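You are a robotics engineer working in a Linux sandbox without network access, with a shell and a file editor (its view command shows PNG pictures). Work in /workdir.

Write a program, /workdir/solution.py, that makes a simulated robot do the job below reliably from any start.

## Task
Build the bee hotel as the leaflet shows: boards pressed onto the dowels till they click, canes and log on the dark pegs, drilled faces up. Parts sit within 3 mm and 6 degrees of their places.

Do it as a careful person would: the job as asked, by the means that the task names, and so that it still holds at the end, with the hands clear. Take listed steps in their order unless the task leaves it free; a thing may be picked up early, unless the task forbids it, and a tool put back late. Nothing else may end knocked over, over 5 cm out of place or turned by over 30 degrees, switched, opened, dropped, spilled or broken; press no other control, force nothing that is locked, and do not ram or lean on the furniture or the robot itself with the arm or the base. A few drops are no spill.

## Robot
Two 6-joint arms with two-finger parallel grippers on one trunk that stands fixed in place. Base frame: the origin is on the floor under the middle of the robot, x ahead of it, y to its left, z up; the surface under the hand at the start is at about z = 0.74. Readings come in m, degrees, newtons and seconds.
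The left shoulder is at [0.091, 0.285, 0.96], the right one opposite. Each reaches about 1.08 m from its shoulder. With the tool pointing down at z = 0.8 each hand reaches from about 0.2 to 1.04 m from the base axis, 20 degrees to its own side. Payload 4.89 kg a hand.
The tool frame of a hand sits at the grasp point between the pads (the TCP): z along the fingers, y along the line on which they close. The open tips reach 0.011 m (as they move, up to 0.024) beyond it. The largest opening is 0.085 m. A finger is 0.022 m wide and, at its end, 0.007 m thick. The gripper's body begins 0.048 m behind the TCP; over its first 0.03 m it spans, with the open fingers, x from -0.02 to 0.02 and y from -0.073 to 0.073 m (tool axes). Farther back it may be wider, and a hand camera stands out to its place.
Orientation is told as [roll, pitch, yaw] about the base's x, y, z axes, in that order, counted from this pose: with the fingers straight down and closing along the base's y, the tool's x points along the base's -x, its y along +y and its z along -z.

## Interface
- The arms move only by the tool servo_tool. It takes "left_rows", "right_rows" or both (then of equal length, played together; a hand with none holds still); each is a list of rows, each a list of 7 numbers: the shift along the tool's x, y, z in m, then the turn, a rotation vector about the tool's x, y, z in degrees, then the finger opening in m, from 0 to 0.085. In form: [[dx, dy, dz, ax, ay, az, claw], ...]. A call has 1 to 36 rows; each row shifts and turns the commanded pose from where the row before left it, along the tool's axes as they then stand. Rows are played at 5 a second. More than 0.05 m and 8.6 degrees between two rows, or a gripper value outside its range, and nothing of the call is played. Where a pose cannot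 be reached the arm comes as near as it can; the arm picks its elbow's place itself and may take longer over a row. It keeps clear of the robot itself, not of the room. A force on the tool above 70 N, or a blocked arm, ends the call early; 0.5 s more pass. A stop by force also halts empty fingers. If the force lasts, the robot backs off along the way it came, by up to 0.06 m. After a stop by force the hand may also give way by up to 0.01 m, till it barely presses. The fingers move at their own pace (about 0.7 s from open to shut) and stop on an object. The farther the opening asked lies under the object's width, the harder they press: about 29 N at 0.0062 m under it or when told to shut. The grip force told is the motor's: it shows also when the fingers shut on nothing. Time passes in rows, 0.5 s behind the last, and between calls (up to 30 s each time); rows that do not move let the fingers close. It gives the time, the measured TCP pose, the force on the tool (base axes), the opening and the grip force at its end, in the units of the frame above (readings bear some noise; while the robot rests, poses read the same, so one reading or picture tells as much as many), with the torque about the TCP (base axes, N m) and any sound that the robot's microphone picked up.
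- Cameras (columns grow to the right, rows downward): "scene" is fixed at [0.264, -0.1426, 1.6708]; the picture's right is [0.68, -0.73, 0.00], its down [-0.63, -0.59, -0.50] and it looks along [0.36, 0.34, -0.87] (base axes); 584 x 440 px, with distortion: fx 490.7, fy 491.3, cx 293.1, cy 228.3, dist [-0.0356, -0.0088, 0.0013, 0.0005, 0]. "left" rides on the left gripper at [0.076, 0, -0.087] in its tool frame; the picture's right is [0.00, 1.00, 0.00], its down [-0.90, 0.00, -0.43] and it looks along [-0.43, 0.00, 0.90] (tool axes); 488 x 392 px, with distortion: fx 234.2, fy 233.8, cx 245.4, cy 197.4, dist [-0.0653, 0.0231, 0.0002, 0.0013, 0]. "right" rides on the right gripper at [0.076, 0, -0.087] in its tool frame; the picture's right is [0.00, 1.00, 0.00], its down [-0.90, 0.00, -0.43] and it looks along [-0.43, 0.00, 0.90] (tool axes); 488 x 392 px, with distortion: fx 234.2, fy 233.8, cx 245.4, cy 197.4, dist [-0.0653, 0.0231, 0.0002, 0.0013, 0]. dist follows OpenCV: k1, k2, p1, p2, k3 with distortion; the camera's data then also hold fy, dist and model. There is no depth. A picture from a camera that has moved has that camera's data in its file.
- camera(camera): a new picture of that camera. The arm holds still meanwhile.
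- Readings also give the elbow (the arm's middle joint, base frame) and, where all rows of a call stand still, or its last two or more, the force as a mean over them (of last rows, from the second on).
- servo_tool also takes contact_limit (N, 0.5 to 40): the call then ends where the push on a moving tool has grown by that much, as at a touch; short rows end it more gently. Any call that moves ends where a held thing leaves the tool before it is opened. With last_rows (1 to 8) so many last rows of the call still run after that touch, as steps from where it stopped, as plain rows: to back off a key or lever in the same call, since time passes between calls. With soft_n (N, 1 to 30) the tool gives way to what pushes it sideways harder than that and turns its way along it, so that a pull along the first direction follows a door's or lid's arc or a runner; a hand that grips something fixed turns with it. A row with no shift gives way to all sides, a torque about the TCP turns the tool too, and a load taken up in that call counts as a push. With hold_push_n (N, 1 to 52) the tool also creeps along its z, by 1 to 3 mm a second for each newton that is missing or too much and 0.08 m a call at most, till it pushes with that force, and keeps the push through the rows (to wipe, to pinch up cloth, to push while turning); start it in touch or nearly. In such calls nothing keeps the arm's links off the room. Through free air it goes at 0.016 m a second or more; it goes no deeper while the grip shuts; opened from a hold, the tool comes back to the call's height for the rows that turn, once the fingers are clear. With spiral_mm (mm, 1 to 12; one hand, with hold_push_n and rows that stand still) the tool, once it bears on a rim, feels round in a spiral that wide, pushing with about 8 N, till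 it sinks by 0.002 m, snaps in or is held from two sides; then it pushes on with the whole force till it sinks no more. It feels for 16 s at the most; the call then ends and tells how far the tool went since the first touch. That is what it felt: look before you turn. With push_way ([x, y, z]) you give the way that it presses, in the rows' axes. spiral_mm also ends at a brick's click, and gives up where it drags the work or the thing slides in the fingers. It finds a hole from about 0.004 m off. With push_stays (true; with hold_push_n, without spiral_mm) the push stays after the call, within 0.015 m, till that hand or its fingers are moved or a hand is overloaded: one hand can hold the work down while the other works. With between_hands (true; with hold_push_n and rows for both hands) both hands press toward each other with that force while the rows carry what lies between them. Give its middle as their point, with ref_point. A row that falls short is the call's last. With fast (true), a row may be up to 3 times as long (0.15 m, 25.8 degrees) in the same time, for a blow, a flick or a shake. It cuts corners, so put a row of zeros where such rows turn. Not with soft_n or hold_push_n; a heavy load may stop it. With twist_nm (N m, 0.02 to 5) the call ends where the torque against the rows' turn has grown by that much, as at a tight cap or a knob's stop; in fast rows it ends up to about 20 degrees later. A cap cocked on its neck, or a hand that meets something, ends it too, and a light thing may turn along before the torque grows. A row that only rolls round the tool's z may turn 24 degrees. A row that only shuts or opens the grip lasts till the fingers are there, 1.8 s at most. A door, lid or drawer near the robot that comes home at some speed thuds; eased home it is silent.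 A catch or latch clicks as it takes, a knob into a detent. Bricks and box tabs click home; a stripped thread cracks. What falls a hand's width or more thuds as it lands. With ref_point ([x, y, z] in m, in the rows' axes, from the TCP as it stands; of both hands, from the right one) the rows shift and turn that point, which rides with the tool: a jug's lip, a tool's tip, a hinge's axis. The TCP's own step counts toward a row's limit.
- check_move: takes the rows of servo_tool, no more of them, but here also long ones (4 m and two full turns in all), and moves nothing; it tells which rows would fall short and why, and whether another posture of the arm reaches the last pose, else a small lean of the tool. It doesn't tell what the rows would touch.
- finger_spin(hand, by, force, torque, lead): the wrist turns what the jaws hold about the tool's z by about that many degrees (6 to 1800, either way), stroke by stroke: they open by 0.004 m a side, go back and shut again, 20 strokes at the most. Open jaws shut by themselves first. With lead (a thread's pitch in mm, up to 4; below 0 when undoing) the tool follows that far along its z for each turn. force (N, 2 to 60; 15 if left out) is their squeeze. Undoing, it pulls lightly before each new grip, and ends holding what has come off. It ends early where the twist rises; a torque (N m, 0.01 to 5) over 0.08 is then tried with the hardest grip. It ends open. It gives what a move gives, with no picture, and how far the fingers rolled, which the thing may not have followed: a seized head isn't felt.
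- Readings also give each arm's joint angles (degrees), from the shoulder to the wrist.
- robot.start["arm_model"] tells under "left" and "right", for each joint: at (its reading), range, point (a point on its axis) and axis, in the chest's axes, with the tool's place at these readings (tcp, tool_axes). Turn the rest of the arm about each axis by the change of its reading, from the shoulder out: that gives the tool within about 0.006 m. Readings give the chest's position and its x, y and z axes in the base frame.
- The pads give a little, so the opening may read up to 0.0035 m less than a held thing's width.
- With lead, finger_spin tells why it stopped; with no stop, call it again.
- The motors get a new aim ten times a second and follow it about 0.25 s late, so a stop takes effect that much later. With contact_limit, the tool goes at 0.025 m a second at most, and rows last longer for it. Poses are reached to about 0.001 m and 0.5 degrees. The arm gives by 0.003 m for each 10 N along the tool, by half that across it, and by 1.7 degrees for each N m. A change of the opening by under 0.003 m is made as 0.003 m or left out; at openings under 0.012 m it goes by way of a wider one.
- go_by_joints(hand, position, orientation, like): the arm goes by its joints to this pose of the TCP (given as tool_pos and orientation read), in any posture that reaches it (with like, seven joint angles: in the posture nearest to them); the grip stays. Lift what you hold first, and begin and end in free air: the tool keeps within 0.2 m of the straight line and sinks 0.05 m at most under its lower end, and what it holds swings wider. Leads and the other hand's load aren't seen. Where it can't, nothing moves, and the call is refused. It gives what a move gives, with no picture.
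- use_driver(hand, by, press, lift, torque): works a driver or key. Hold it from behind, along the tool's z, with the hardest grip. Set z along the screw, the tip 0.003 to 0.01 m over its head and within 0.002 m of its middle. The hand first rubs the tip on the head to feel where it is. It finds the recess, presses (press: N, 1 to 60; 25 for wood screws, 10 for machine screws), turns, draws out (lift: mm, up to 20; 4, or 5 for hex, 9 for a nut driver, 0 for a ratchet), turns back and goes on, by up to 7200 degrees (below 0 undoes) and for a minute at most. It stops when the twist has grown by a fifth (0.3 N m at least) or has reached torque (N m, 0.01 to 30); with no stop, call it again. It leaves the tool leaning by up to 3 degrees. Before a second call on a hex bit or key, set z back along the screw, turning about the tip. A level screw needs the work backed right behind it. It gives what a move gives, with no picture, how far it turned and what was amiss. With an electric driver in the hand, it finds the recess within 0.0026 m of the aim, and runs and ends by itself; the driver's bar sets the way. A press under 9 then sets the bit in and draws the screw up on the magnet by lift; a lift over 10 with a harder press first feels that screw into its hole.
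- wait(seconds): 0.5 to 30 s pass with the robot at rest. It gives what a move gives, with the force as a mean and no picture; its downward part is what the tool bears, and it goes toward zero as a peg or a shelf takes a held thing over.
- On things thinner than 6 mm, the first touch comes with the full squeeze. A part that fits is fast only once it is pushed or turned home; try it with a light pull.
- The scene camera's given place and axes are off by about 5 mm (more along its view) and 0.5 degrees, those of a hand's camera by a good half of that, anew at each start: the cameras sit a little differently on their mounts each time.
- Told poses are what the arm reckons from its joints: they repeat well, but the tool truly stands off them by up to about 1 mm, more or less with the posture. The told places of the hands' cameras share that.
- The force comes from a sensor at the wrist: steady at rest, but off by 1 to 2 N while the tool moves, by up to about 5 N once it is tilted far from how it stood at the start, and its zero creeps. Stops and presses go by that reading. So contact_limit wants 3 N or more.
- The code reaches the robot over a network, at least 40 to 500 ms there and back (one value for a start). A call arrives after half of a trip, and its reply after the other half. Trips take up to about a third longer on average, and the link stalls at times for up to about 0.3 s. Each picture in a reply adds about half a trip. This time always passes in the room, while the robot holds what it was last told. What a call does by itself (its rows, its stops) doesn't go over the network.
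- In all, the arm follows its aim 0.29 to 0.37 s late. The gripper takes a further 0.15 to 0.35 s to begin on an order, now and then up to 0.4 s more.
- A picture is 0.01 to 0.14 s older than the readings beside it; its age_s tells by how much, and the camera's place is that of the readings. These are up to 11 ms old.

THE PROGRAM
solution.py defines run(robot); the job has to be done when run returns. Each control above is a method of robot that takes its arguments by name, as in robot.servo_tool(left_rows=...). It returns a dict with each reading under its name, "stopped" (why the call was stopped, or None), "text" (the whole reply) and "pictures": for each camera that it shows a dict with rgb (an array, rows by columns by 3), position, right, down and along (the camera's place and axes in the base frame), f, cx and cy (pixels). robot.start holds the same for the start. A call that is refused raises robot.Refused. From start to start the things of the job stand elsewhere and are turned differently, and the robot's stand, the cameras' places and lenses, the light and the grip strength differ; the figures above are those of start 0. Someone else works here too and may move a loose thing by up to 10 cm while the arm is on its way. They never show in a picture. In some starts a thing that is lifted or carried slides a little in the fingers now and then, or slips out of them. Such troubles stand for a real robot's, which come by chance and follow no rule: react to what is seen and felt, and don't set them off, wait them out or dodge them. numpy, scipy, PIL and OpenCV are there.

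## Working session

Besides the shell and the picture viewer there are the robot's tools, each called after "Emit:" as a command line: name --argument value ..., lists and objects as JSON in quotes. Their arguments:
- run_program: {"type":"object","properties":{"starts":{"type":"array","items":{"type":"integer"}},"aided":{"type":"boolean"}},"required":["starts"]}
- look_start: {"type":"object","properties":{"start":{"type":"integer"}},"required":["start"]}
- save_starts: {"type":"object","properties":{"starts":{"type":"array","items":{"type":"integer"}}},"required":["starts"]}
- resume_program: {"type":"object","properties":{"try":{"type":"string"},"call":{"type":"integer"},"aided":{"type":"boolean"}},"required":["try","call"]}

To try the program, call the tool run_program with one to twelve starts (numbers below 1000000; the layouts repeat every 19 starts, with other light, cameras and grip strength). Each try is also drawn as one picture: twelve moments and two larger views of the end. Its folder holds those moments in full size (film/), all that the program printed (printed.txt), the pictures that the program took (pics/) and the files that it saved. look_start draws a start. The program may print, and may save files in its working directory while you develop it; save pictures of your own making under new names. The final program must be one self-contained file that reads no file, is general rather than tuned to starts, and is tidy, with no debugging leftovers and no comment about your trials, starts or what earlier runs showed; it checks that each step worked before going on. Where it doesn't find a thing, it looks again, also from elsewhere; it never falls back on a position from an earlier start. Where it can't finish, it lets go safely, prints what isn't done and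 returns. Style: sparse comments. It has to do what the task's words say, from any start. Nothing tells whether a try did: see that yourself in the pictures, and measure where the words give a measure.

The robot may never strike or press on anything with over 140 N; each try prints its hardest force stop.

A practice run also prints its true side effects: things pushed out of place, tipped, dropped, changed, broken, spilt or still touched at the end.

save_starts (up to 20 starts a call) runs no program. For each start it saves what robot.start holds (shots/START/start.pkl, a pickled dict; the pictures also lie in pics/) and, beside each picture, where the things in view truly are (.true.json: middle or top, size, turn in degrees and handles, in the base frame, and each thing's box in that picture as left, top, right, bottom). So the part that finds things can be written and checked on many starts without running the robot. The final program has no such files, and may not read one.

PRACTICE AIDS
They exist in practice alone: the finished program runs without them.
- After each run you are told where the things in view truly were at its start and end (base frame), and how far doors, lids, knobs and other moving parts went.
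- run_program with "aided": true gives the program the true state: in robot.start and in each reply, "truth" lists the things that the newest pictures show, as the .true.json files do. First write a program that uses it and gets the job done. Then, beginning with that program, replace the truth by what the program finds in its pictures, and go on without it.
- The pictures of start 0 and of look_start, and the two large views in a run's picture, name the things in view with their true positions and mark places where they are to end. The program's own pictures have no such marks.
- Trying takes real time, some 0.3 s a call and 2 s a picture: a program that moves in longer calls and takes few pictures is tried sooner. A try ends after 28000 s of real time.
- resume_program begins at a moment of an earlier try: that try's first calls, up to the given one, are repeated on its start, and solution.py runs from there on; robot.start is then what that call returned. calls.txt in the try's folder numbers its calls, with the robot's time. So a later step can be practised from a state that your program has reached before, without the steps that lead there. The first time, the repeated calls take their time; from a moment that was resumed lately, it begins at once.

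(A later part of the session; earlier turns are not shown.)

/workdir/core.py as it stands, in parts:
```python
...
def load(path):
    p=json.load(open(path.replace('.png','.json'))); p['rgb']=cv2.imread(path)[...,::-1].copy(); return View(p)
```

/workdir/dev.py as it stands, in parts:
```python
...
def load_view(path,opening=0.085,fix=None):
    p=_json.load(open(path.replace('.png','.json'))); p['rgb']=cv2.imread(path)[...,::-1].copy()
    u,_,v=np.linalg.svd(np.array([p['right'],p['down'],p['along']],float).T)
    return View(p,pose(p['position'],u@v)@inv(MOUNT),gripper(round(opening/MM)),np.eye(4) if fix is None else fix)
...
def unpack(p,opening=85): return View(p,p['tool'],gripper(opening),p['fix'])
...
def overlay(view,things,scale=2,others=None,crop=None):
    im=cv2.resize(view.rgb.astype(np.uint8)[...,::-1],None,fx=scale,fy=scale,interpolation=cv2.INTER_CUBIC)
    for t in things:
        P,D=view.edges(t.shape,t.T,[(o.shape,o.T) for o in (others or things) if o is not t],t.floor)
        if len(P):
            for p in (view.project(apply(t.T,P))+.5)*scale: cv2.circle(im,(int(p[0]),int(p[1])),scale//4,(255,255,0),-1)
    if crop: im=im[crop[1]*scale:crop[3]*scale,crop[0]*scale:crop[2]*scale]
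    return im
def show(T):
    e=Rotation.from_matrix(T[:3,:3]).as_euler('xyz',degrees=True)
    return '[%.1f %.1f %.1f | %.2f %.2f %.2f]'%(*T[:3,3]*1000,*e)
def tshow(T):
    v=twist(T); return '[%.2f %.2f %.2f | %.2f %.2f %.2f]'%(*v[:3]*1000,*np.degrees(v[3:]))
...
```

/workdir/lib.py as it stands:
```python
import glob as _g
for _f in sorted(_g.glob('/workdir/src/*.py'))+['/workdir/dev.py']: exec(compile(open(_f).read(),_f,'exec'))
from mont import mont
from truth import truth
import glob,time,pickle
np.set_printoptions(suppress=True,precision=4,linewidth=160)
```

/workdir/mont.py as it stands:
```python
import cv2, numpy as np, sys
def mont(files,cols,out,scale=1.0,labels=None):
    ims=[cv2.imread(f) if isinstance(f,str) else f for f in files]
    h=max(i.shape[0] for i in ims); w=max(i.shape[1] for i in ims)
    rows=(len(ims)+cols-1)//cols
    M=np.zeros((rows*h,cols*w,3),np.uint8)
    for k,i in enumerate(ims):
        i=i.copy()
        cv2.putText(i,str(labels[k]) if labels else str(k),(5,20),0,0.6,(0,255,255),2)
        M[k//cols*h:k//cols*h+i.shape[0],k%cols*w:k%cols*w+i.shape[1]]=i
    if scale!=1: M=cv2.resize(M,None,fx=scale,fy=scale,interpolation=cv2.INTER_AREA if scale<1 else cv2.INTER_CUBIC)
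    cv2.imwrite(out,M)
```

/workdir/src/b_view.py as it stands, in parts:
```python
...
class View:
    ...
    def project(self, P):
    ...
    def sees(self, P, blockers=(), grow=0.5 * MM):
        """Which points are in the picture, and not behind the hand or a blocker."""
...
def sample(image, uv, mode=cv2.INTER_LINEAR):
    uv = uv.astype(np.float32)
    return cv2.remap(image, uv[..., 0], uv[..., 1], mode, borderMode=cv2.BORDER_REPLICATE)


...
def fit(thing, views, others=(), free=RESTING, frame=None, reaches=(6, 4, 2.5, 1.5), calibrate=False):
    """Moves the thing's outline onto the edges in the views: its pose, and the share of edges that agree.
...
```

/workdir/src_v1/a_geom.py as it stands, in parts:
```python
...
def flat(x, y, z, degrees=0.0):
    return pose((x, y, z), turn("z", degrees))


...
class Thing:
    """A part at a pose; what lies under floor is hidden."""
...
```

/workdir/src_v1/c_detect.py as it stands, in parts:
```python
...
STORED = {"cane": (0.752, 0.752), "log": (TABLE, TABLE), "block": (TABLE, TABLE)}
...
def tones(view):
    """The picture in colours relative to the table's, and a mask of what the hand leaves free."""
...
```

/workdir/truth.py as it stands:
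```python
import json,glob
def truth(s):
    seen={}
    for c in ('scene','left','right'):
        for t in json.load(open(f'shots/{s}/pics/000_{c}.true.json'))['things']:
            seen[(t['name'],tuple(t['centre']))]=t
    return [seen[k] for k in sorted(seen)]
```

View /workdir/tmp/m.png

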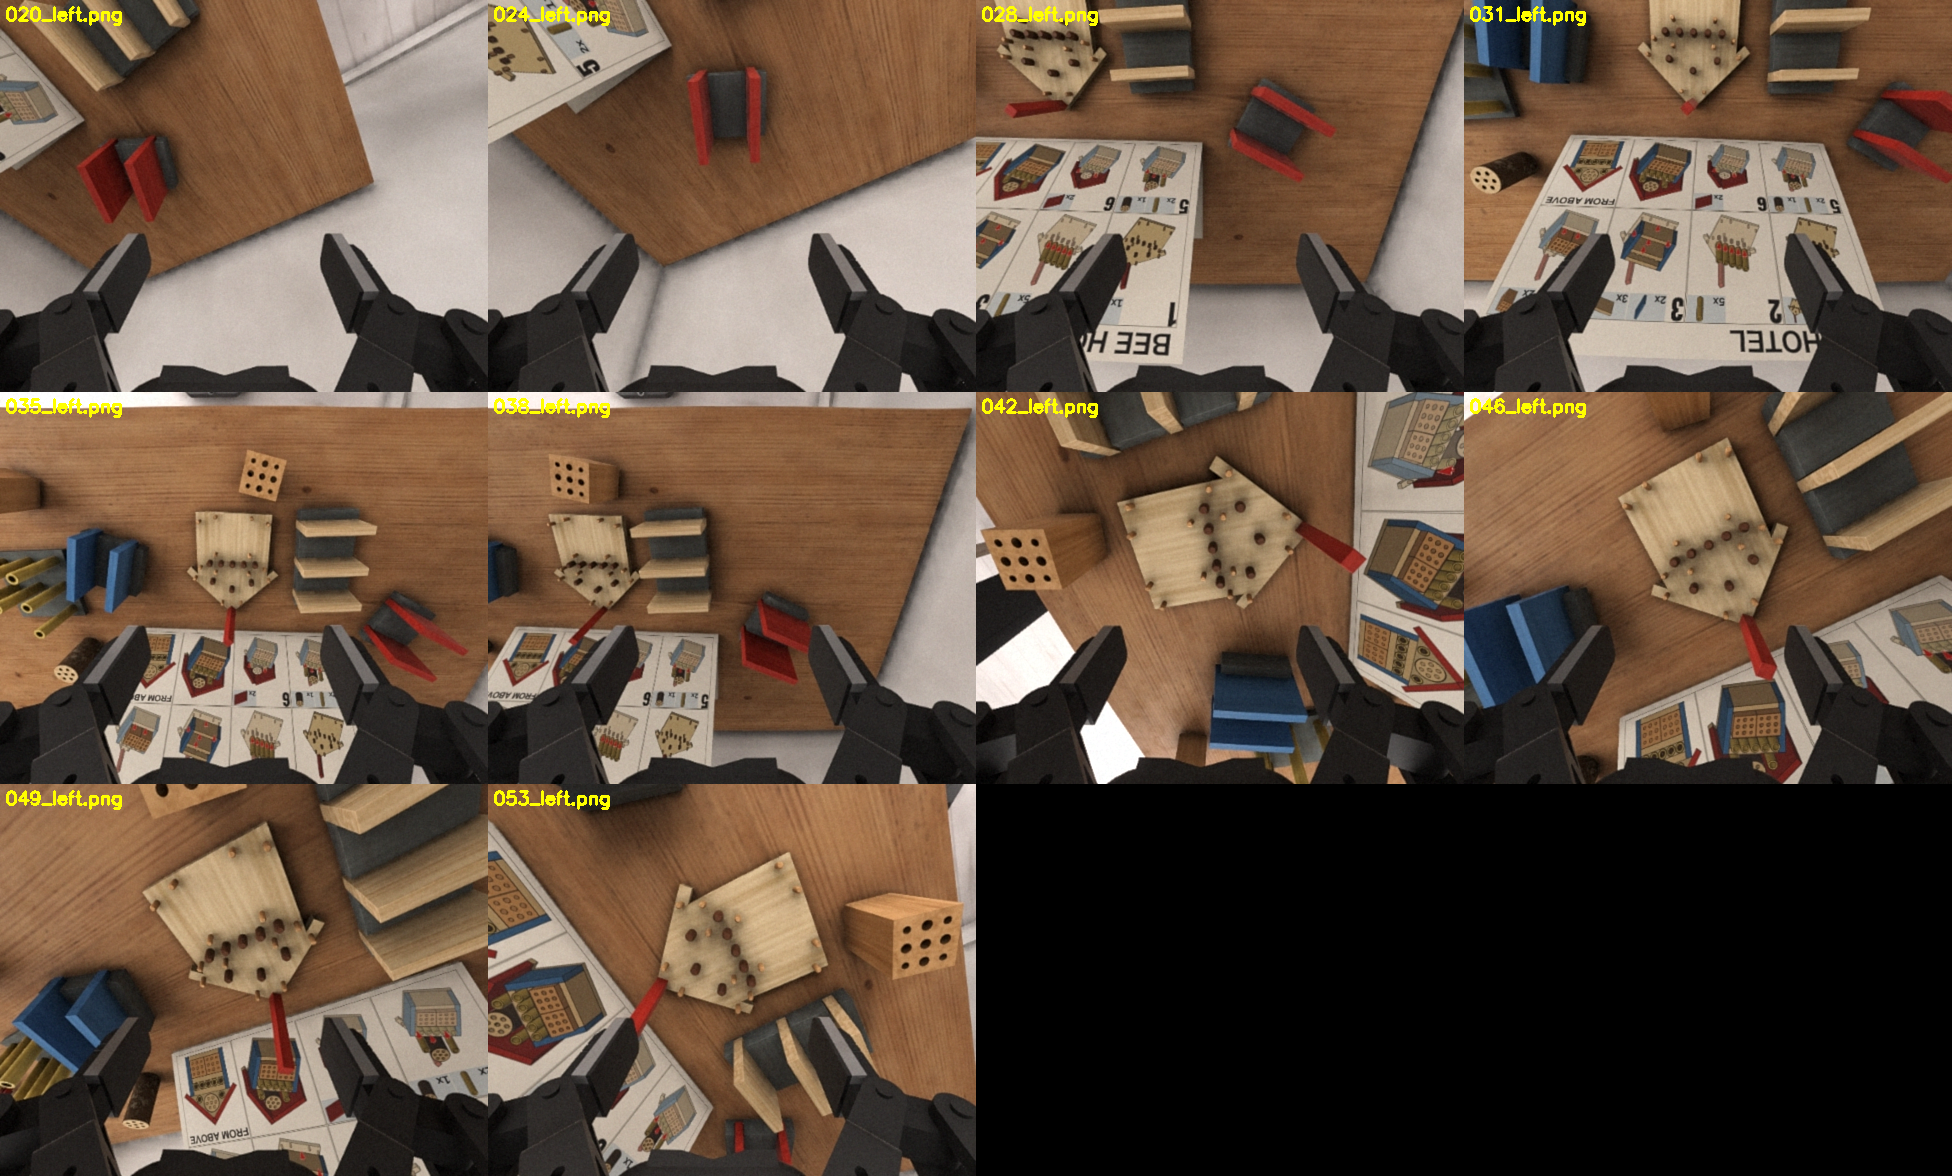

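```bash
cd /workdir && python3 - <<'E'
from lib import *
import json
for l in open('runs/026_start13/truth.jsonl'):
    d=json.loads(l)
    if d['call']>110: break
    print(d['call'],[(t['centre'],t['yaw']) for t in d['truth'] if 'back' in t['name']])
E
head -3 runs/026_start13/truth.jsonl | cut -c1-300; sed -n 1,12p runs/026_start13/log.txt; grep -n ">" runs/026_start13/log.txt | head
```

```text
4 [([0.667, 0.104, 0.796], -92.0)]
7 [([0.667, 0.104, 0.796], -92.0)]
10 [([0.667, 0.104, 0.796], -92.0)]
13 [([0.667, 0.104, 0.796], -92.0)]
17 [([0.667, 0.104, 0.796], -92.0)]
20 [([0.667, 0.104, 0.796], -92.0)]
23 [([0.667, 0.104, 0.796], -92.0)]
26 [([0.667, 0.104, 0.796], -92.0)]
29 [([0.667, 0.104, 0.796], -92.0)]
32 [([0.667, 0.104, 0.796], -92.0)]
35 [([0.667, 0.104, 0.796], -92.0)]
38 [([0.667, 0.104, 0.796], -92.0)]
41 [([0.667, 0.104, 0.796], -92.0)]
44 [([0.667, 0.104, 0.796], -92.0)]
48 [([0.667, 0.104, 0.796], -92.0)]
51 [([0.667, 0.104, 0.796], -92.0)]
54 [([0.667, 0.104, 0.796], -92.0)]
57 [([0.667, 0.104, 0.796], -92.0)]
61 [([0.667, 0.104, 0.796], -92.0)]
64 [([0.667, 0.104, 0.796], -92.0)]
67 [([0.667, 0.104, 0.796], -92.0)]
70 [([0.667, 0.104, 0.796], -92.0)]
73 [([0.667, 0.104, 0.796], -92.0)]
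76 [([0.667, 0.104, 0.796], -92.0)]
80 [([0.667, 0.104, 0.796], -92.0)]
87 [([0.667, 0.104, 0.796], -92.0)]
92 [([0.667, 0.104, 0.796], -92.0)]
99 [([0.667, 0.104, 0.796], -92.0)]
104 [([0.667, 0.104, 0.796], -92.0)]
{"call": 4, "clock": null, "position": [0.5247, -0.0197, 1.137], "truth": [{"name": "back board", "centre": [0.667, 0.104, 0.796], "size": [0.159, 0.181, 0.112], "yaw": -92.0, "tilt": 0, "foot_top_z": [0.74, 0.852]}, {"name": "cross board", "centre": [0.591, 0.255, 0.783], "size": [0.095, 0.012, 0.0
{"call": 7, "clock": null, "position": [0.7231, -0.0192, 1.1366], "truth": [{"name": "back board", "centre": [0.667, 0.104, 0.796], "size": [0.159, 0.181, 0.112], "yaw": -92.0, "tilt": 0, "foot_top_z": [0.74, 0.852]}, {"name": "cross board", "centre": [0.591, 0.255, 0.783], "size": [0.095, 0.012, 0.
{"call": 10, "clock": null, "position": [0.7245, -0.2409, 1.1365], "truth": [{"name": "back board", "centre": [0.667, 0.104, 0.796], "size": [0.159, 0.181, 0.112], "yaw": -92.0, "tilt": 0, "foot_top_z": [0.74, 0.852]}, {"name": "cross board", "centre": [0.591, 0.255, 0.783], "size": [0.095, 0.012, 0
find_hotel [0.79, 0.33, 0.31, 0.35, 0.37]
calibrate left [664.1 100.1 751.6 | -0.28 0.23 -92.60] 0.709 [0.69 2.76 7.49 | 0.41 0.17 0.41]
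calibrate right [664.1 100.1 752.0 | 0.00 0.00 -92.59] 0.872 [-4.16 -0.06 1.66 | -0.15 -0.20 0.08]
candidate cane [699.8 -306.1 752.2 | -0.01 0.01 4.00] 0.236 0.869
candidate cane [698.5 -258.1 752.2 | -0.02 -0.01 4.00] 0.235 0.91
candidate cane [696.6 -209.8 752.2 | -0.02 0.02 4.00] 0.233 0.821
candidate cane [651.9 -307.2 752.2 | -0.01 -0.01 4.00] 0.233 0.792
candidate cane [649.1 -211.2 752.3 | -0.01 -0.01 0.00] 0.223 0.84
candidate cane [744.5 -208.5 752.2 | -0.02 0.04 4.00] 0.223 0.79
candidate cane [650.4 -259.5 752.2 | -0.01 0.00 4.00] 0.22 0.886
candidate cane [628.3 -216.5 752.1 | -0.00 -0.00 4.00] 0.091 0.456
candidate cane [633.3 -258.4 752.0 | -0.01 -0.01 12.00] 0.068 0.546
78:      > 197.2 right ['heard: thud']
82:      > 219.5 left ['heard: thud']
86:      > 242.6 right ['heard: thud']
90:      > 359.3 right ['heard: thud']
94:      > 377.9 right ['heard: thud']
98:      > 397.4 right ['heard: thud']
108:      > 556.7 left ['heard: thud']
```

```bash
cd /workdir && cat > t19.py <<'E'
from lib import *
fs=sorted(glob.glob('runs/026_start13/pics/0[0-5]?_left.png'))[1:]
fix=np.eye(4)
views=[load_view(f,fix=fix) for f in fs]
for start in ((0.667,0.104,-92.4),(0.664,0.100,-92.4)):
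  for sel in (views,views[:6],views[6:]):
    fix[:]=np.eye(4)
    h=Thing('back',flat(start[0],start[1],0.752,start[2]))
    T,s=fit(h,sel,reaches=(8,6,4,3,2,1.5),calibrate=True)
    print(show(T),round(s,2),tshow(fix))
    T,s=fit(Thing('back',T),sel,reaches=(4,3,2,1.5),calibrate=True)
    print('   ',show(T),round(s,2),tshow(fix))
fix[:]=np.eye(4)
T,s=fit(h,views,reaches=(8,6,4,3,2,1.5),calibrate=True)
h.T=T
for v in views: 
    t,s=fit(h,[v]); print(show(t),round(s,2), np.round(v.tool[:3,3],3))
ims=[]
for v in views[2:]:
    c=v.project(h.T[:3,3]).astype(int); x0,y0=max(c[0]-110,0),max(c[1]-110,0)
    ims.append(overlay(v,[h],2,crop=(x0,y0,x0+220,y0+220)))
mont(ims,4,'tmp/m.png')
E
python3 t19.py
```

```text
[666.3 104.1 751.9 | 0.02 -0.06 -92.43] 0.88 [5.45 2.25 6.82 | -0.10 0.10 0.16]
    [666.3 104.1 751.9 | 0.03 -0.08 -92.43] 0.88 [5.46 2.23 6.85 | -0.10 0.10 0.16]
[660.4 97.6 752.1 | 0.02 -0.13 -92.43] 0.89 [0.13 -2.04 4.47 | 0.04 -0.04 0.12]
    [660.4 97.3 752.3 | 0.04 -0.22 -92.42] 0.89 [0.09 -2.09 4.38 | 0.03 -0.07 0.12]
[666.3 104.1 751.9 | 0.00 0.02 -92.52] 0.88 [5.12 2.54 6.91 | -0.02 0.15 0.28]
    [666.3 104.1 751.9 | 0.01 0.03 -92.54] 0.88 [5.14 2.55 6.92 | -0.02 0.15 0.30]
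[666.3 104.2 751.9 | 0.03 -0.06 -92.43] 0.88 [5.45 2.25 6.84 | -0.10 0.10 0.16]
    [666.3 104.1 751.9 | 0.03 -0.08 -92.43] 0.88 [5.46 2.23 6.85 | -0.10 0.10 0.16]
[660.4 97.7 752.1 | 0.02 -0.12 -92.41] 0.89 [0.11 -2.07 4.43 | 0.04 -0.03 0.14]
    [660.4 97.3 752.3 | 0.04 -0.21 -92.42] 0.89 [0.08 -2.08 4.37 | 0.02 -0.07 0.12]
[666.3 104.1 751.9 | 0.00 0.02 -92.53] 0.88 [5.15 2.54 6.91 | -0.02 0.14 0.29]
    [666.3 104.1 751.9 | 0.01 0.03 -92.53] 0.88 [5.14 2.55 6.91 | -0.02 0.15 0.29]
[666.3 104.2 751.9 | 0.03 -0.06 -92.43] 0.0 [0.58  0.421 1.049]
[666.3 104.2 751.9 | 0.03 -0.06 -92.43] 0.0 [0.778 0.421 1.049]
[666.1 104.3 751.6 | 0.08 -0.08 -92.49] 0.91 [0.799 0.342 1.049]
[666.3 103.8 752.3 | 0.05 -0.09 -92.39] 0.86 [0.798 0.12  1.05 ]
[665.9 103.9 752.4 | 0.03 -0.06 -92.45] 0.87 [0.6   0.121 1.049]
[666.2 104.6 752.1 | 0.02 -0.09 -92.38] 0.88 [0.599 0.341 1.049]
[666.3 104.1 752.2 | 0.04 -0.07 -92.40] 0.89 [0.659 0.095 0.904]
[666.4 104.2 751.8 | 0.04 -0.05 -92.40] 0.88 [0.692 0.081 0.899]
[666.2 104.2 752.1 | -0.05 -0.13 -92.49] 0.91 [0.629 0.115 0.9  ]
[666.4 104.1 751.9 | 0.02 0.01 -92.40] 0.89 [0.663 0.1   0.903]
```

View /workdir/tmp/m.png

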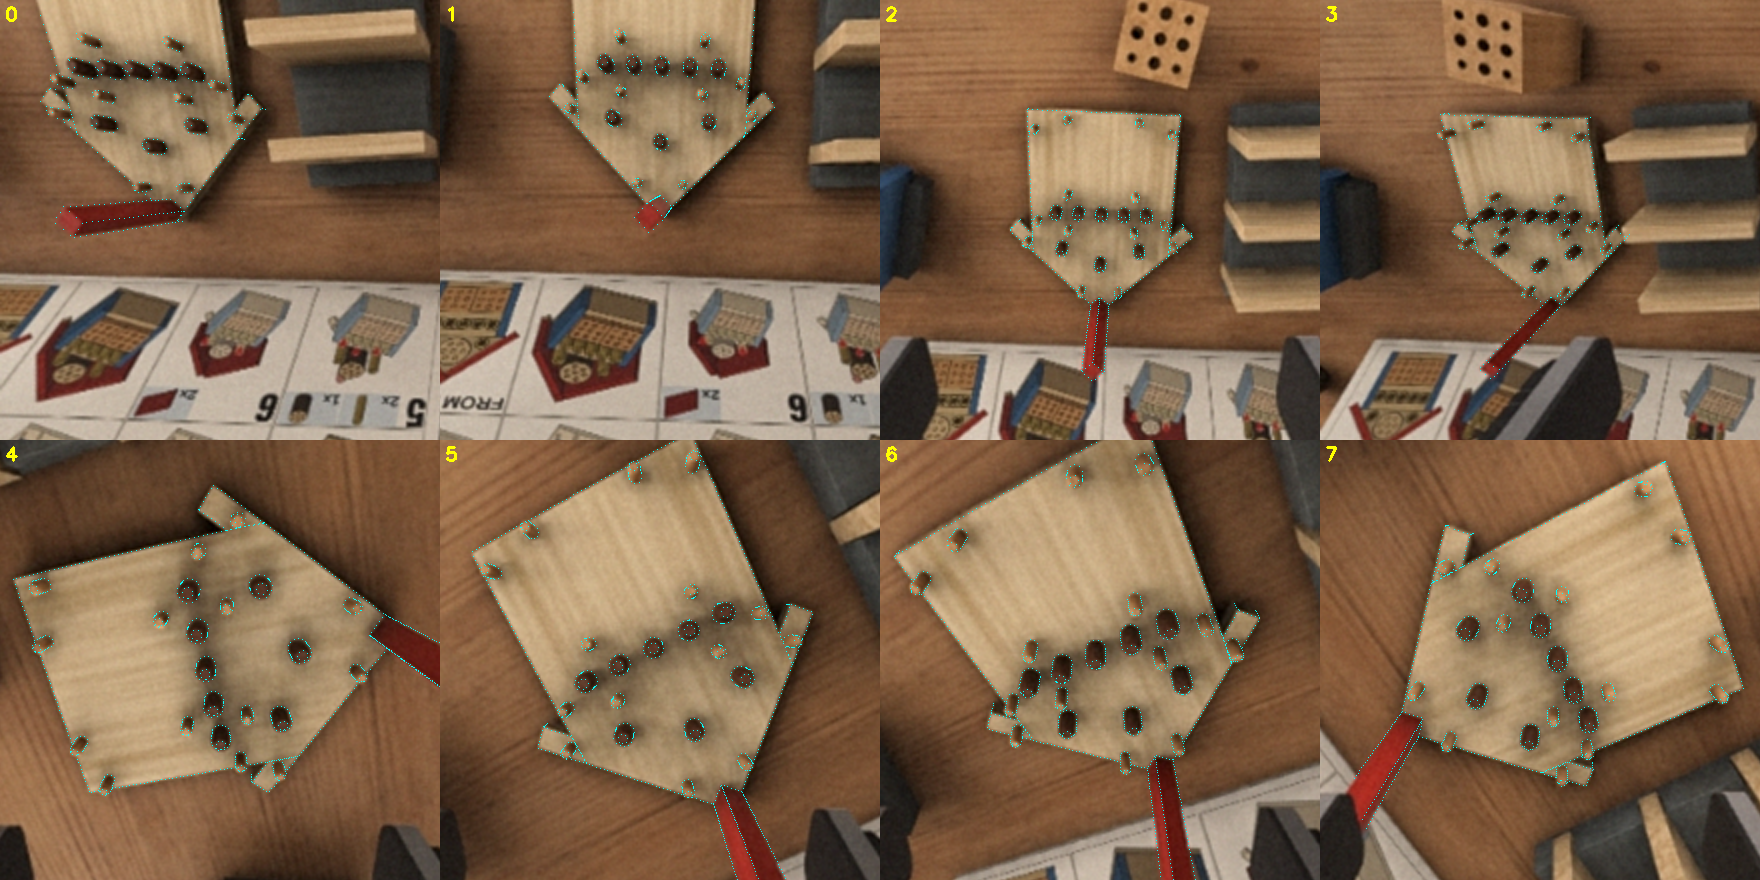

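```bash
cd /workdir && cat > t20.py <<'E'
from lib import *
import sys
KN={'cane':'cane','log':'log','block':'block','cross':'cross','side':'side','roof':'roof'}
def fallen(D):
    out=[]
    for t in D['truth']:
        k=[k for k in KN if k in t['name']]
        if not k: continue
        k=k[0]
        if t['tilt']>3 or abs(t['foot_top_z'][0]-STORED[k][0])>0.003: out.append((k,t))
    return out
if __name__=='__main__':
    ims=[];lab=[];seen=set()
    for d in sorted(glob.glob('runs/026*')):
        for b in range(3):
            D=pickle.load(open(f'{d}/drop{b}.pkl','rb'))
            for k,t in fallen(D):
                key=(d,k,tuple(np.round(t['centre'],2)))
                if key in seen or t['centre'][2]<0.7 or k not in sys.argv[1:]: continue
                seen.add(key)
                c=np.array(t['centre']); vs=[unpack(p) for p in D['views']]
                vs=[v for v in vs if v.sees(c[None])[0] and (v.project(c)>50).all() and (v.project(c)<v.size-50).all()]
                vs=sorted(vs,key=lambda v:np.linalg.norm(v.T[:3,3]-c))[:2]
                for v in vs:
                    u=v.project(c); ims.append(cv2.resize(cv2.getRectSubPix(v.rgb.astype(np.uint8)[...,::-1].copy(),(120,120),tuple(map(float,u))),None,fx=1.6,fy=1.6,interpolation=cv2.INTER_CUBIC)); lab.append(f"{d[14:]}.{b} {t['tilt']} {c[2]*1000:.0f}")
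    mont(ims,10,'tmp/m.png',labels=lab); print(len(ims))
E
python3 t20.py cane log block
```

```text
60
```

View /workdir/tmp/m.png

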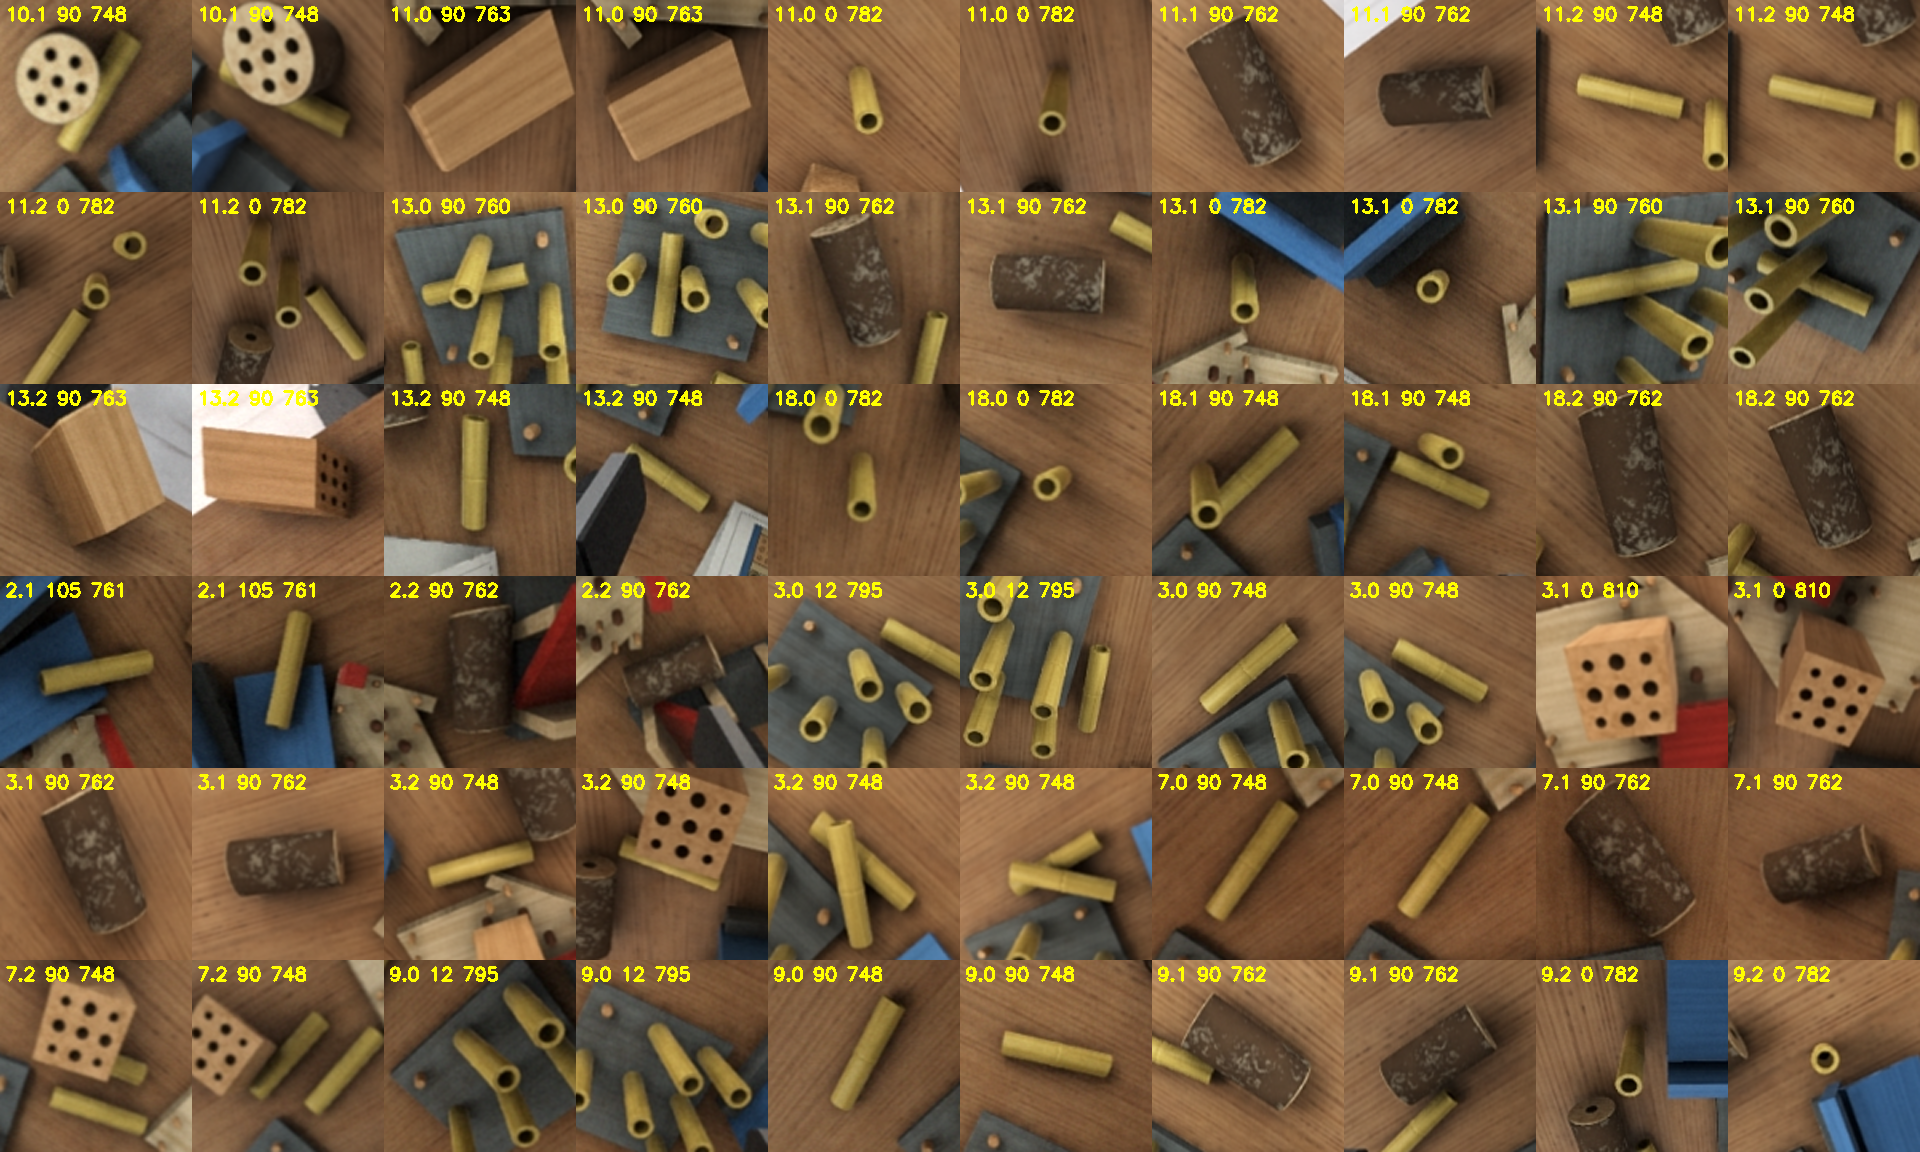

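```bash
cd /workdir && sed -i 's/(120,120),tuple(map(float,u))),None,fx=1.6,fy=1.6/(160,160),tuple(map(float,u))),None,fx=1.2,fy=1.2/' t20.py && python3 t20.py cross side roof
```

```text
76
```

View /workdir/tmp/m.png

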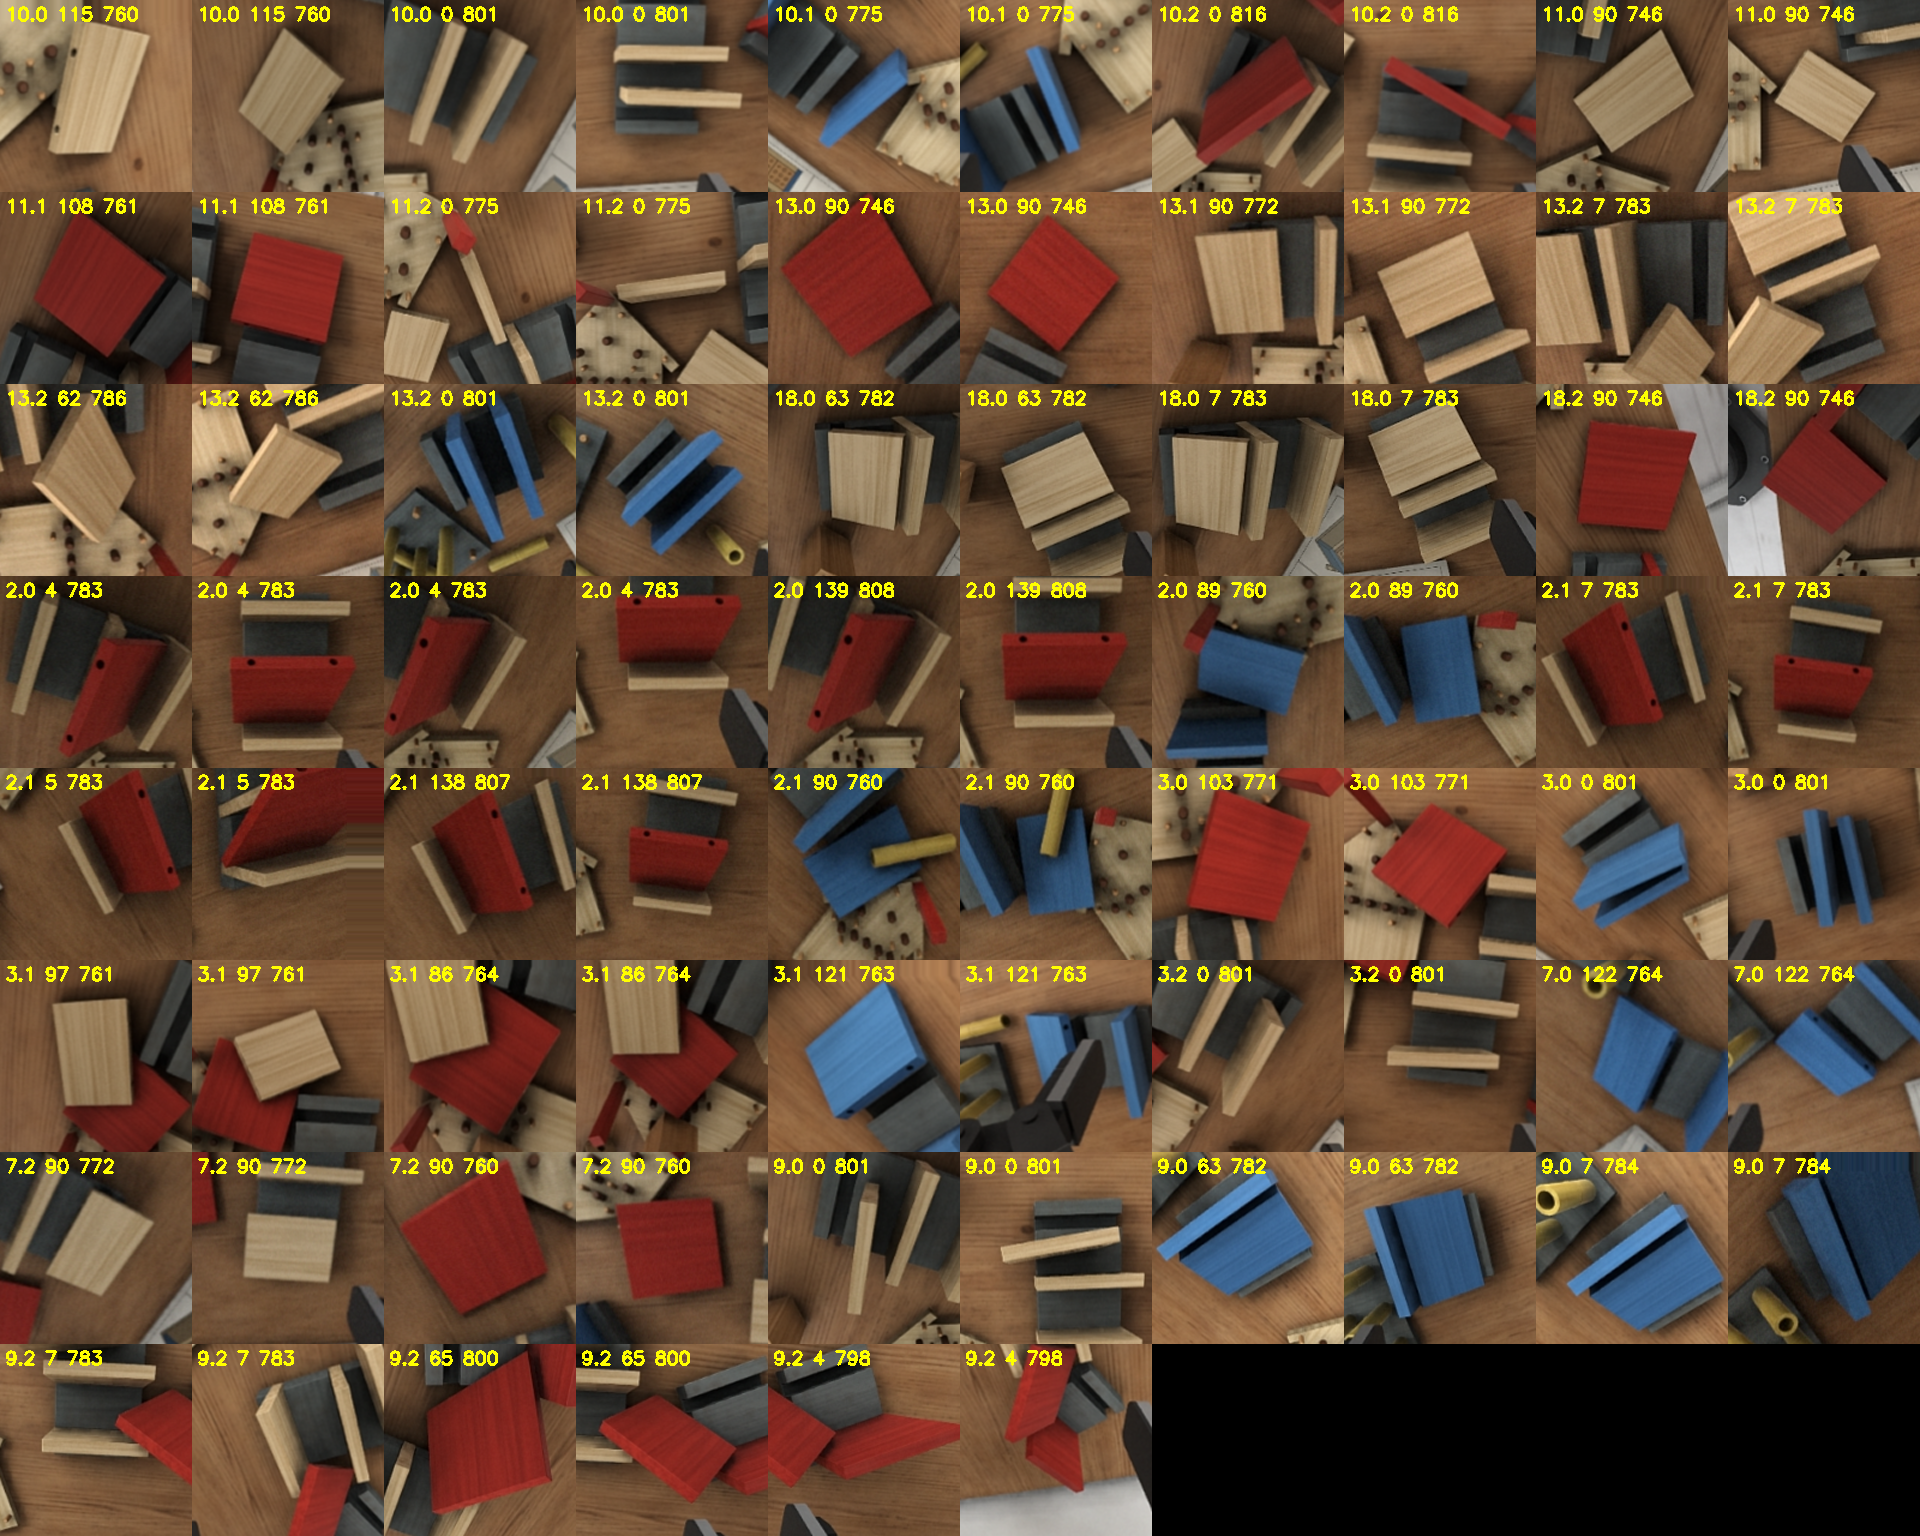

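```bash
cd /workdir && ls runs | tr '\n' ' '; python3 summ.py 02[0-4] 01[5-9] 2>/dev/null | cut -c1-420
```

```text
002_start1 003_start0 004_start0 005_start0 006_start0 007_start0 008_start0 009_start0 010_start1 010_start2 010_start3 010_start4 010_start5 010_start6 011_start1 012_start1 013_start1 014_start1 015_start0 016_start0 017_start0 018_start0 019_start1 019_start2 019_start4 020_start1 021_start1 022_start3 022_start5 022_start6 022_start7 022_start8 022_start9 023_start10 023_start11 023_start12 023_start13 023_start14 023_start15 023_start16 023_start17 023_start18 024_start15 025_start7 026_start10 026_start11 026_start13 026_start18 026_start2 026_start3 026_start7 026_start9 
```

```bash
cd /workdir && for d in runs/019* runs/020* runs/021* runs/022* runs/023*; do f=$d/log.txt; [ -f $f ] || f=$d/printed.txt; echo "== $d $(grep -c gripped $f) lifts; last $(grep checkpoint $f | tail -1)"; grep -n -B3 -E "thud|left the (left|right) hand" $f | grep -E "thud|left the|gripped|^[0-9]+.pick" | cut -c1-150 | head -8; done
```

```text
== runs/019_start1 7 lifts; last checkpoint 6 call 157 cross cpu 42
== runs/019_start2 22 lifts; last checkpoint 16 call 473 roof cpu 70
== runs/019_start4 16 lifts; last checkpoint 13 call 364 cane cpu 68
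== runs/020_start1 0 lifts; last 
== runs/021_start1 0 lifts; last 
== runs/022_start3 12 lifts; last checkpoint 10 call 396 block cpu 183
173-pick left cross [740.7 493.1 747.8 | -0.02 0.01 84.95] 1.0 [-0.14 0.52 0.12 | -0.01 0.01 0.05]
174-gripped 12.1 [0.3 0.  0.4]
175-      > 468.5 left ['stopped in row 4 (left hand): the held thing left the tool; the commanded pose is now the measured one']
176:TROUBLE the cross left the left hand
== runs/022_start5 11 lifts; last checkpoint 10 call 322 block cpu 80
== runs/022_start6 7 lifts; last checkpoint 5 call 140 cross cpu 39
105-pick left cross [651.9 420.9 748.5 | -0.01 0.04 98.01] 0.956 [-0.08 0.62 0.05 | 0.00 0.02 -0.43]
106-gripped 12.1 [0.5 0.5 0.3]
108:      > 280.7 left ['heard: thud', 'stopped in row 22 (left hand): the held thing left the tool; the commanded pose is now the measured one']
109:TROUBLE the cross left the left hand
== runs/022_start7 11 lifts; last checkpoint 10 call 397 block cpu 70
== runs/022_start8 12 lifts; last checkpoint 10 call 331 block cpu 54
== runs/022_start9 14 lifts; last checkpoint 10 call 382 block cpu 117
== runs/023_start10 7 lifts; last checkpoint 5 call 212 cross cpu 103
== runs/023_start11 14 lifts; last checkpoint 8 call 321 side cpu 70
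== runs/023_start12 27 lifts; last checkpoint 16 call 627 roof cpu 141
== runs/023_start13 0 lifts; last 
== runs/023_start14 14 lifts; last checkpoint 6 call 324 cross cpu 185
41-gripped 17.6 [ 0.1 -0.2  1.3]
44:      > 108.0 right ['heard: thud', 'stopped in row 9 (right hand): the held thing left the tool; the commanded pose is now the measured one']
45:TROUBLE the cane left the right hand
== runs/023_start15 24 lifts; last checkpoint 16 call 578 roof cpu 117
== runs/023_start16 22 lifts; last checkpoint 16 call 499 roof cpu 100
== runs/023_start17 20 lifts; last checkpoint 11 call 494 block cpu 194
58-pick right cane [843.7 -69.1 752.3 | -0.04 0.02 4.00] 0.824 [0.58 1.90 0.23 | -0.02 -0.00 -0.00]
59-gripped 17.5 [-0.2 -0.7  0.4]
60:      > 192.0 right ['heard: thud']
63-      > 196.0 right ['stopped in row 1 (right hand): the held thing left the tool; the commanded pose is now the measured one']
64:TROUBLE the cane left the right hand
352-pick left block [765.6 95.4 741.2 | -0.05 0.03 14.26] 0.788 [0.82 -0.97 -0.01 | -0.01 -0.02 -0.88]
353-gripped 47.2 [-0.6  1.1  0.7]
355:      > 1068.5 left ['heard: thud', 'stopped in row 9 (left hand): the held thing left the tool; the commanded pose is now the measured one']
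== runs/023_start18 28 lifts; last checkpoint 16 call 746 roof cpu 299
429-gripped 16.7 [0.1 0.1 0.2]
432:      > 1483.1 right ['heard: thud', 'stopped in row 5 (right hand): the held thing left the tool; the commanded pose is now the measured one']
433:TROUBLE the cane left the right hand
```

```bash
cd /workdir && cat > t21.py <<'E'
from t20 import *
import collections
S=collections.defaultdict(list)
for d in sorted(glob.glob('runs/026*')):
    D=pickle.load(open(f'{d}/drop2.pkl','rb')); vs=[unpack(p) for p in D['views']]
    for v in vs:
        im,m=tones(v); im=cv2.blur(im,(3,3))
        for t in D['truth']:
            k=[k for k in KN if k in t['name']]
            if not k: continue
            c=np.array(t['centre'])
            if v.sees(c[None])[0] and np.linalg.norm(v.T[:3,3]-c)<0.45:
                S[k[0],t['tilt']>30].append(sample(im,v.project(c[None])[None])[0,0])
for k,v in sorted(S.items()):
    v=np.array(v); print(k,len(v),*[np.round(np.percentile(v[:,i],(10,30,50,70,90)),2) for i in range(3)])
st=pickle.load(open('shots/0/start.pkl','rb'))
m=st['arm_model']['left']
for k in m: print(k,m[k])
E
python3 t21.py
```

```text
('block', False) 91 [-0.6  -0.02  0.28  0.35  0.48] [-0.04 -0.03 -0.    0.05  0.14] [-0.2  -0.12 -0.08 -0.03 -0.  ]
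('block', True) 19 [0.22 0.25 0.33 0.46 0.54] [-0.03 -0.    0.    0.01  0.03] [-0.12 -0.1  -0.08 -0.06 -0.04]
('cane', False) 255 [-0.32 -0.16  0.    0.22  0.45] [-0.14 -0.11 -0.08 -0.05 -0.  ] [-0.5  -0.45 -0.42 -0.37 -0.32]
('cane', True) 92 [-0.14  0.25  0.39  0.46  0.57] [-0.15 -0.14 -0.13 -0.12 -0.04] [-0.39 -0.34 -0.31 -0.27 -0.2 ]
('cross', False) 130 [-0.39 -0.05  0.22  0.42  0.56] [-0.16 -0.13 -0.12 -0.1  -0.04] [-0.02  0.02  0.04  0.06  0.09]
('cross', True) 57 [0.37 0.45 0.55 0.6  0.69] [-0.18 -0.16 -0.13 -0.12 -0.02] [-0.04  0.02  0.06  0.07  0.11]
('log', False) 7 [-0.88 -0.05  0.33  0.58  0.61] [-0.15 -0.13 -0.12 -0.07  0.01] [0.02 0.07 0.07 0.09 0.1 ]
('log', True) 58 [-0.58 -0.52 -0.45 -0.38 -0.2 ] [-0.14 -0.09 -0.06 -0.04 -0.02] [0.05 0.07 0.09 0.12 0.15]
('roof', False) 47 [-0.88 -0.83 -0.71 -0.64 -0.51] [0.51 0.63 0.68 0.8  0.89] [0.14 0.18 0.2  0.22 0.24]
('roof', True) 47 [-0.92 -0.85 -0.76 -0.68 -0.57] [0.77 0.85 0.88 0.9  0.91] [0.13 0.16 0.18 0.19 0.2 ]
('side', False) 109 [-0.96 -0.55 -0.17  0.03  0.12] [-0.81 -0.76 -0.73 -0.69 -0.64] [0.62 0.67 0.69 0.71 0.75]
('side', True) 35 [-0.29 -0.19 -0.05  0.14  0.24] [-0.81 -0.79 -0.77 -0.76 -0.68] [0.64 0.68 0.7  0.72 0.74]
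at [-12.87, -6.94, 0.0, 109.92, 102.91, 89.97, -12.92]
range [[-170.0, 170.0], [-95.0, 112.0], [0.0, 0.0], [2.0, 164.0], [-66.0, 273.0], [-170.0, 170.0], [-175.0, 175.0]]
point [[0.06, 0.42, 0.0], [0.0907, 0.2855, 0.0], [0.0907, 0.2855, 0.0], [0.0115, 0.4017, 0.4219], [0.3839, 0.4868, 0.3338], [0.4122, 0.363, 0.3338], [0.5096, 0.3852, 0.2337]]
axis [[0.0, 0.0, -1.0], [-0.2227, 0.9749, 0.0], [0.0, 0.0, 0.0], [-0.2227, 0.9749, 0.0], [0.2227, -0.9749, 0.0], [0.9749, 0.2227, -0.0013], [0.0011, 0.0008, 1.0]]
slides [False, False, False, False, False, False, False]
tcp [0.5094, 0.3851, 0.0916]
tool_axes [[-1.0, 0.001, 0.0011], [0.001, 1.0, -0.0008], [-0.0011, -0.0008, -1.0]]
```

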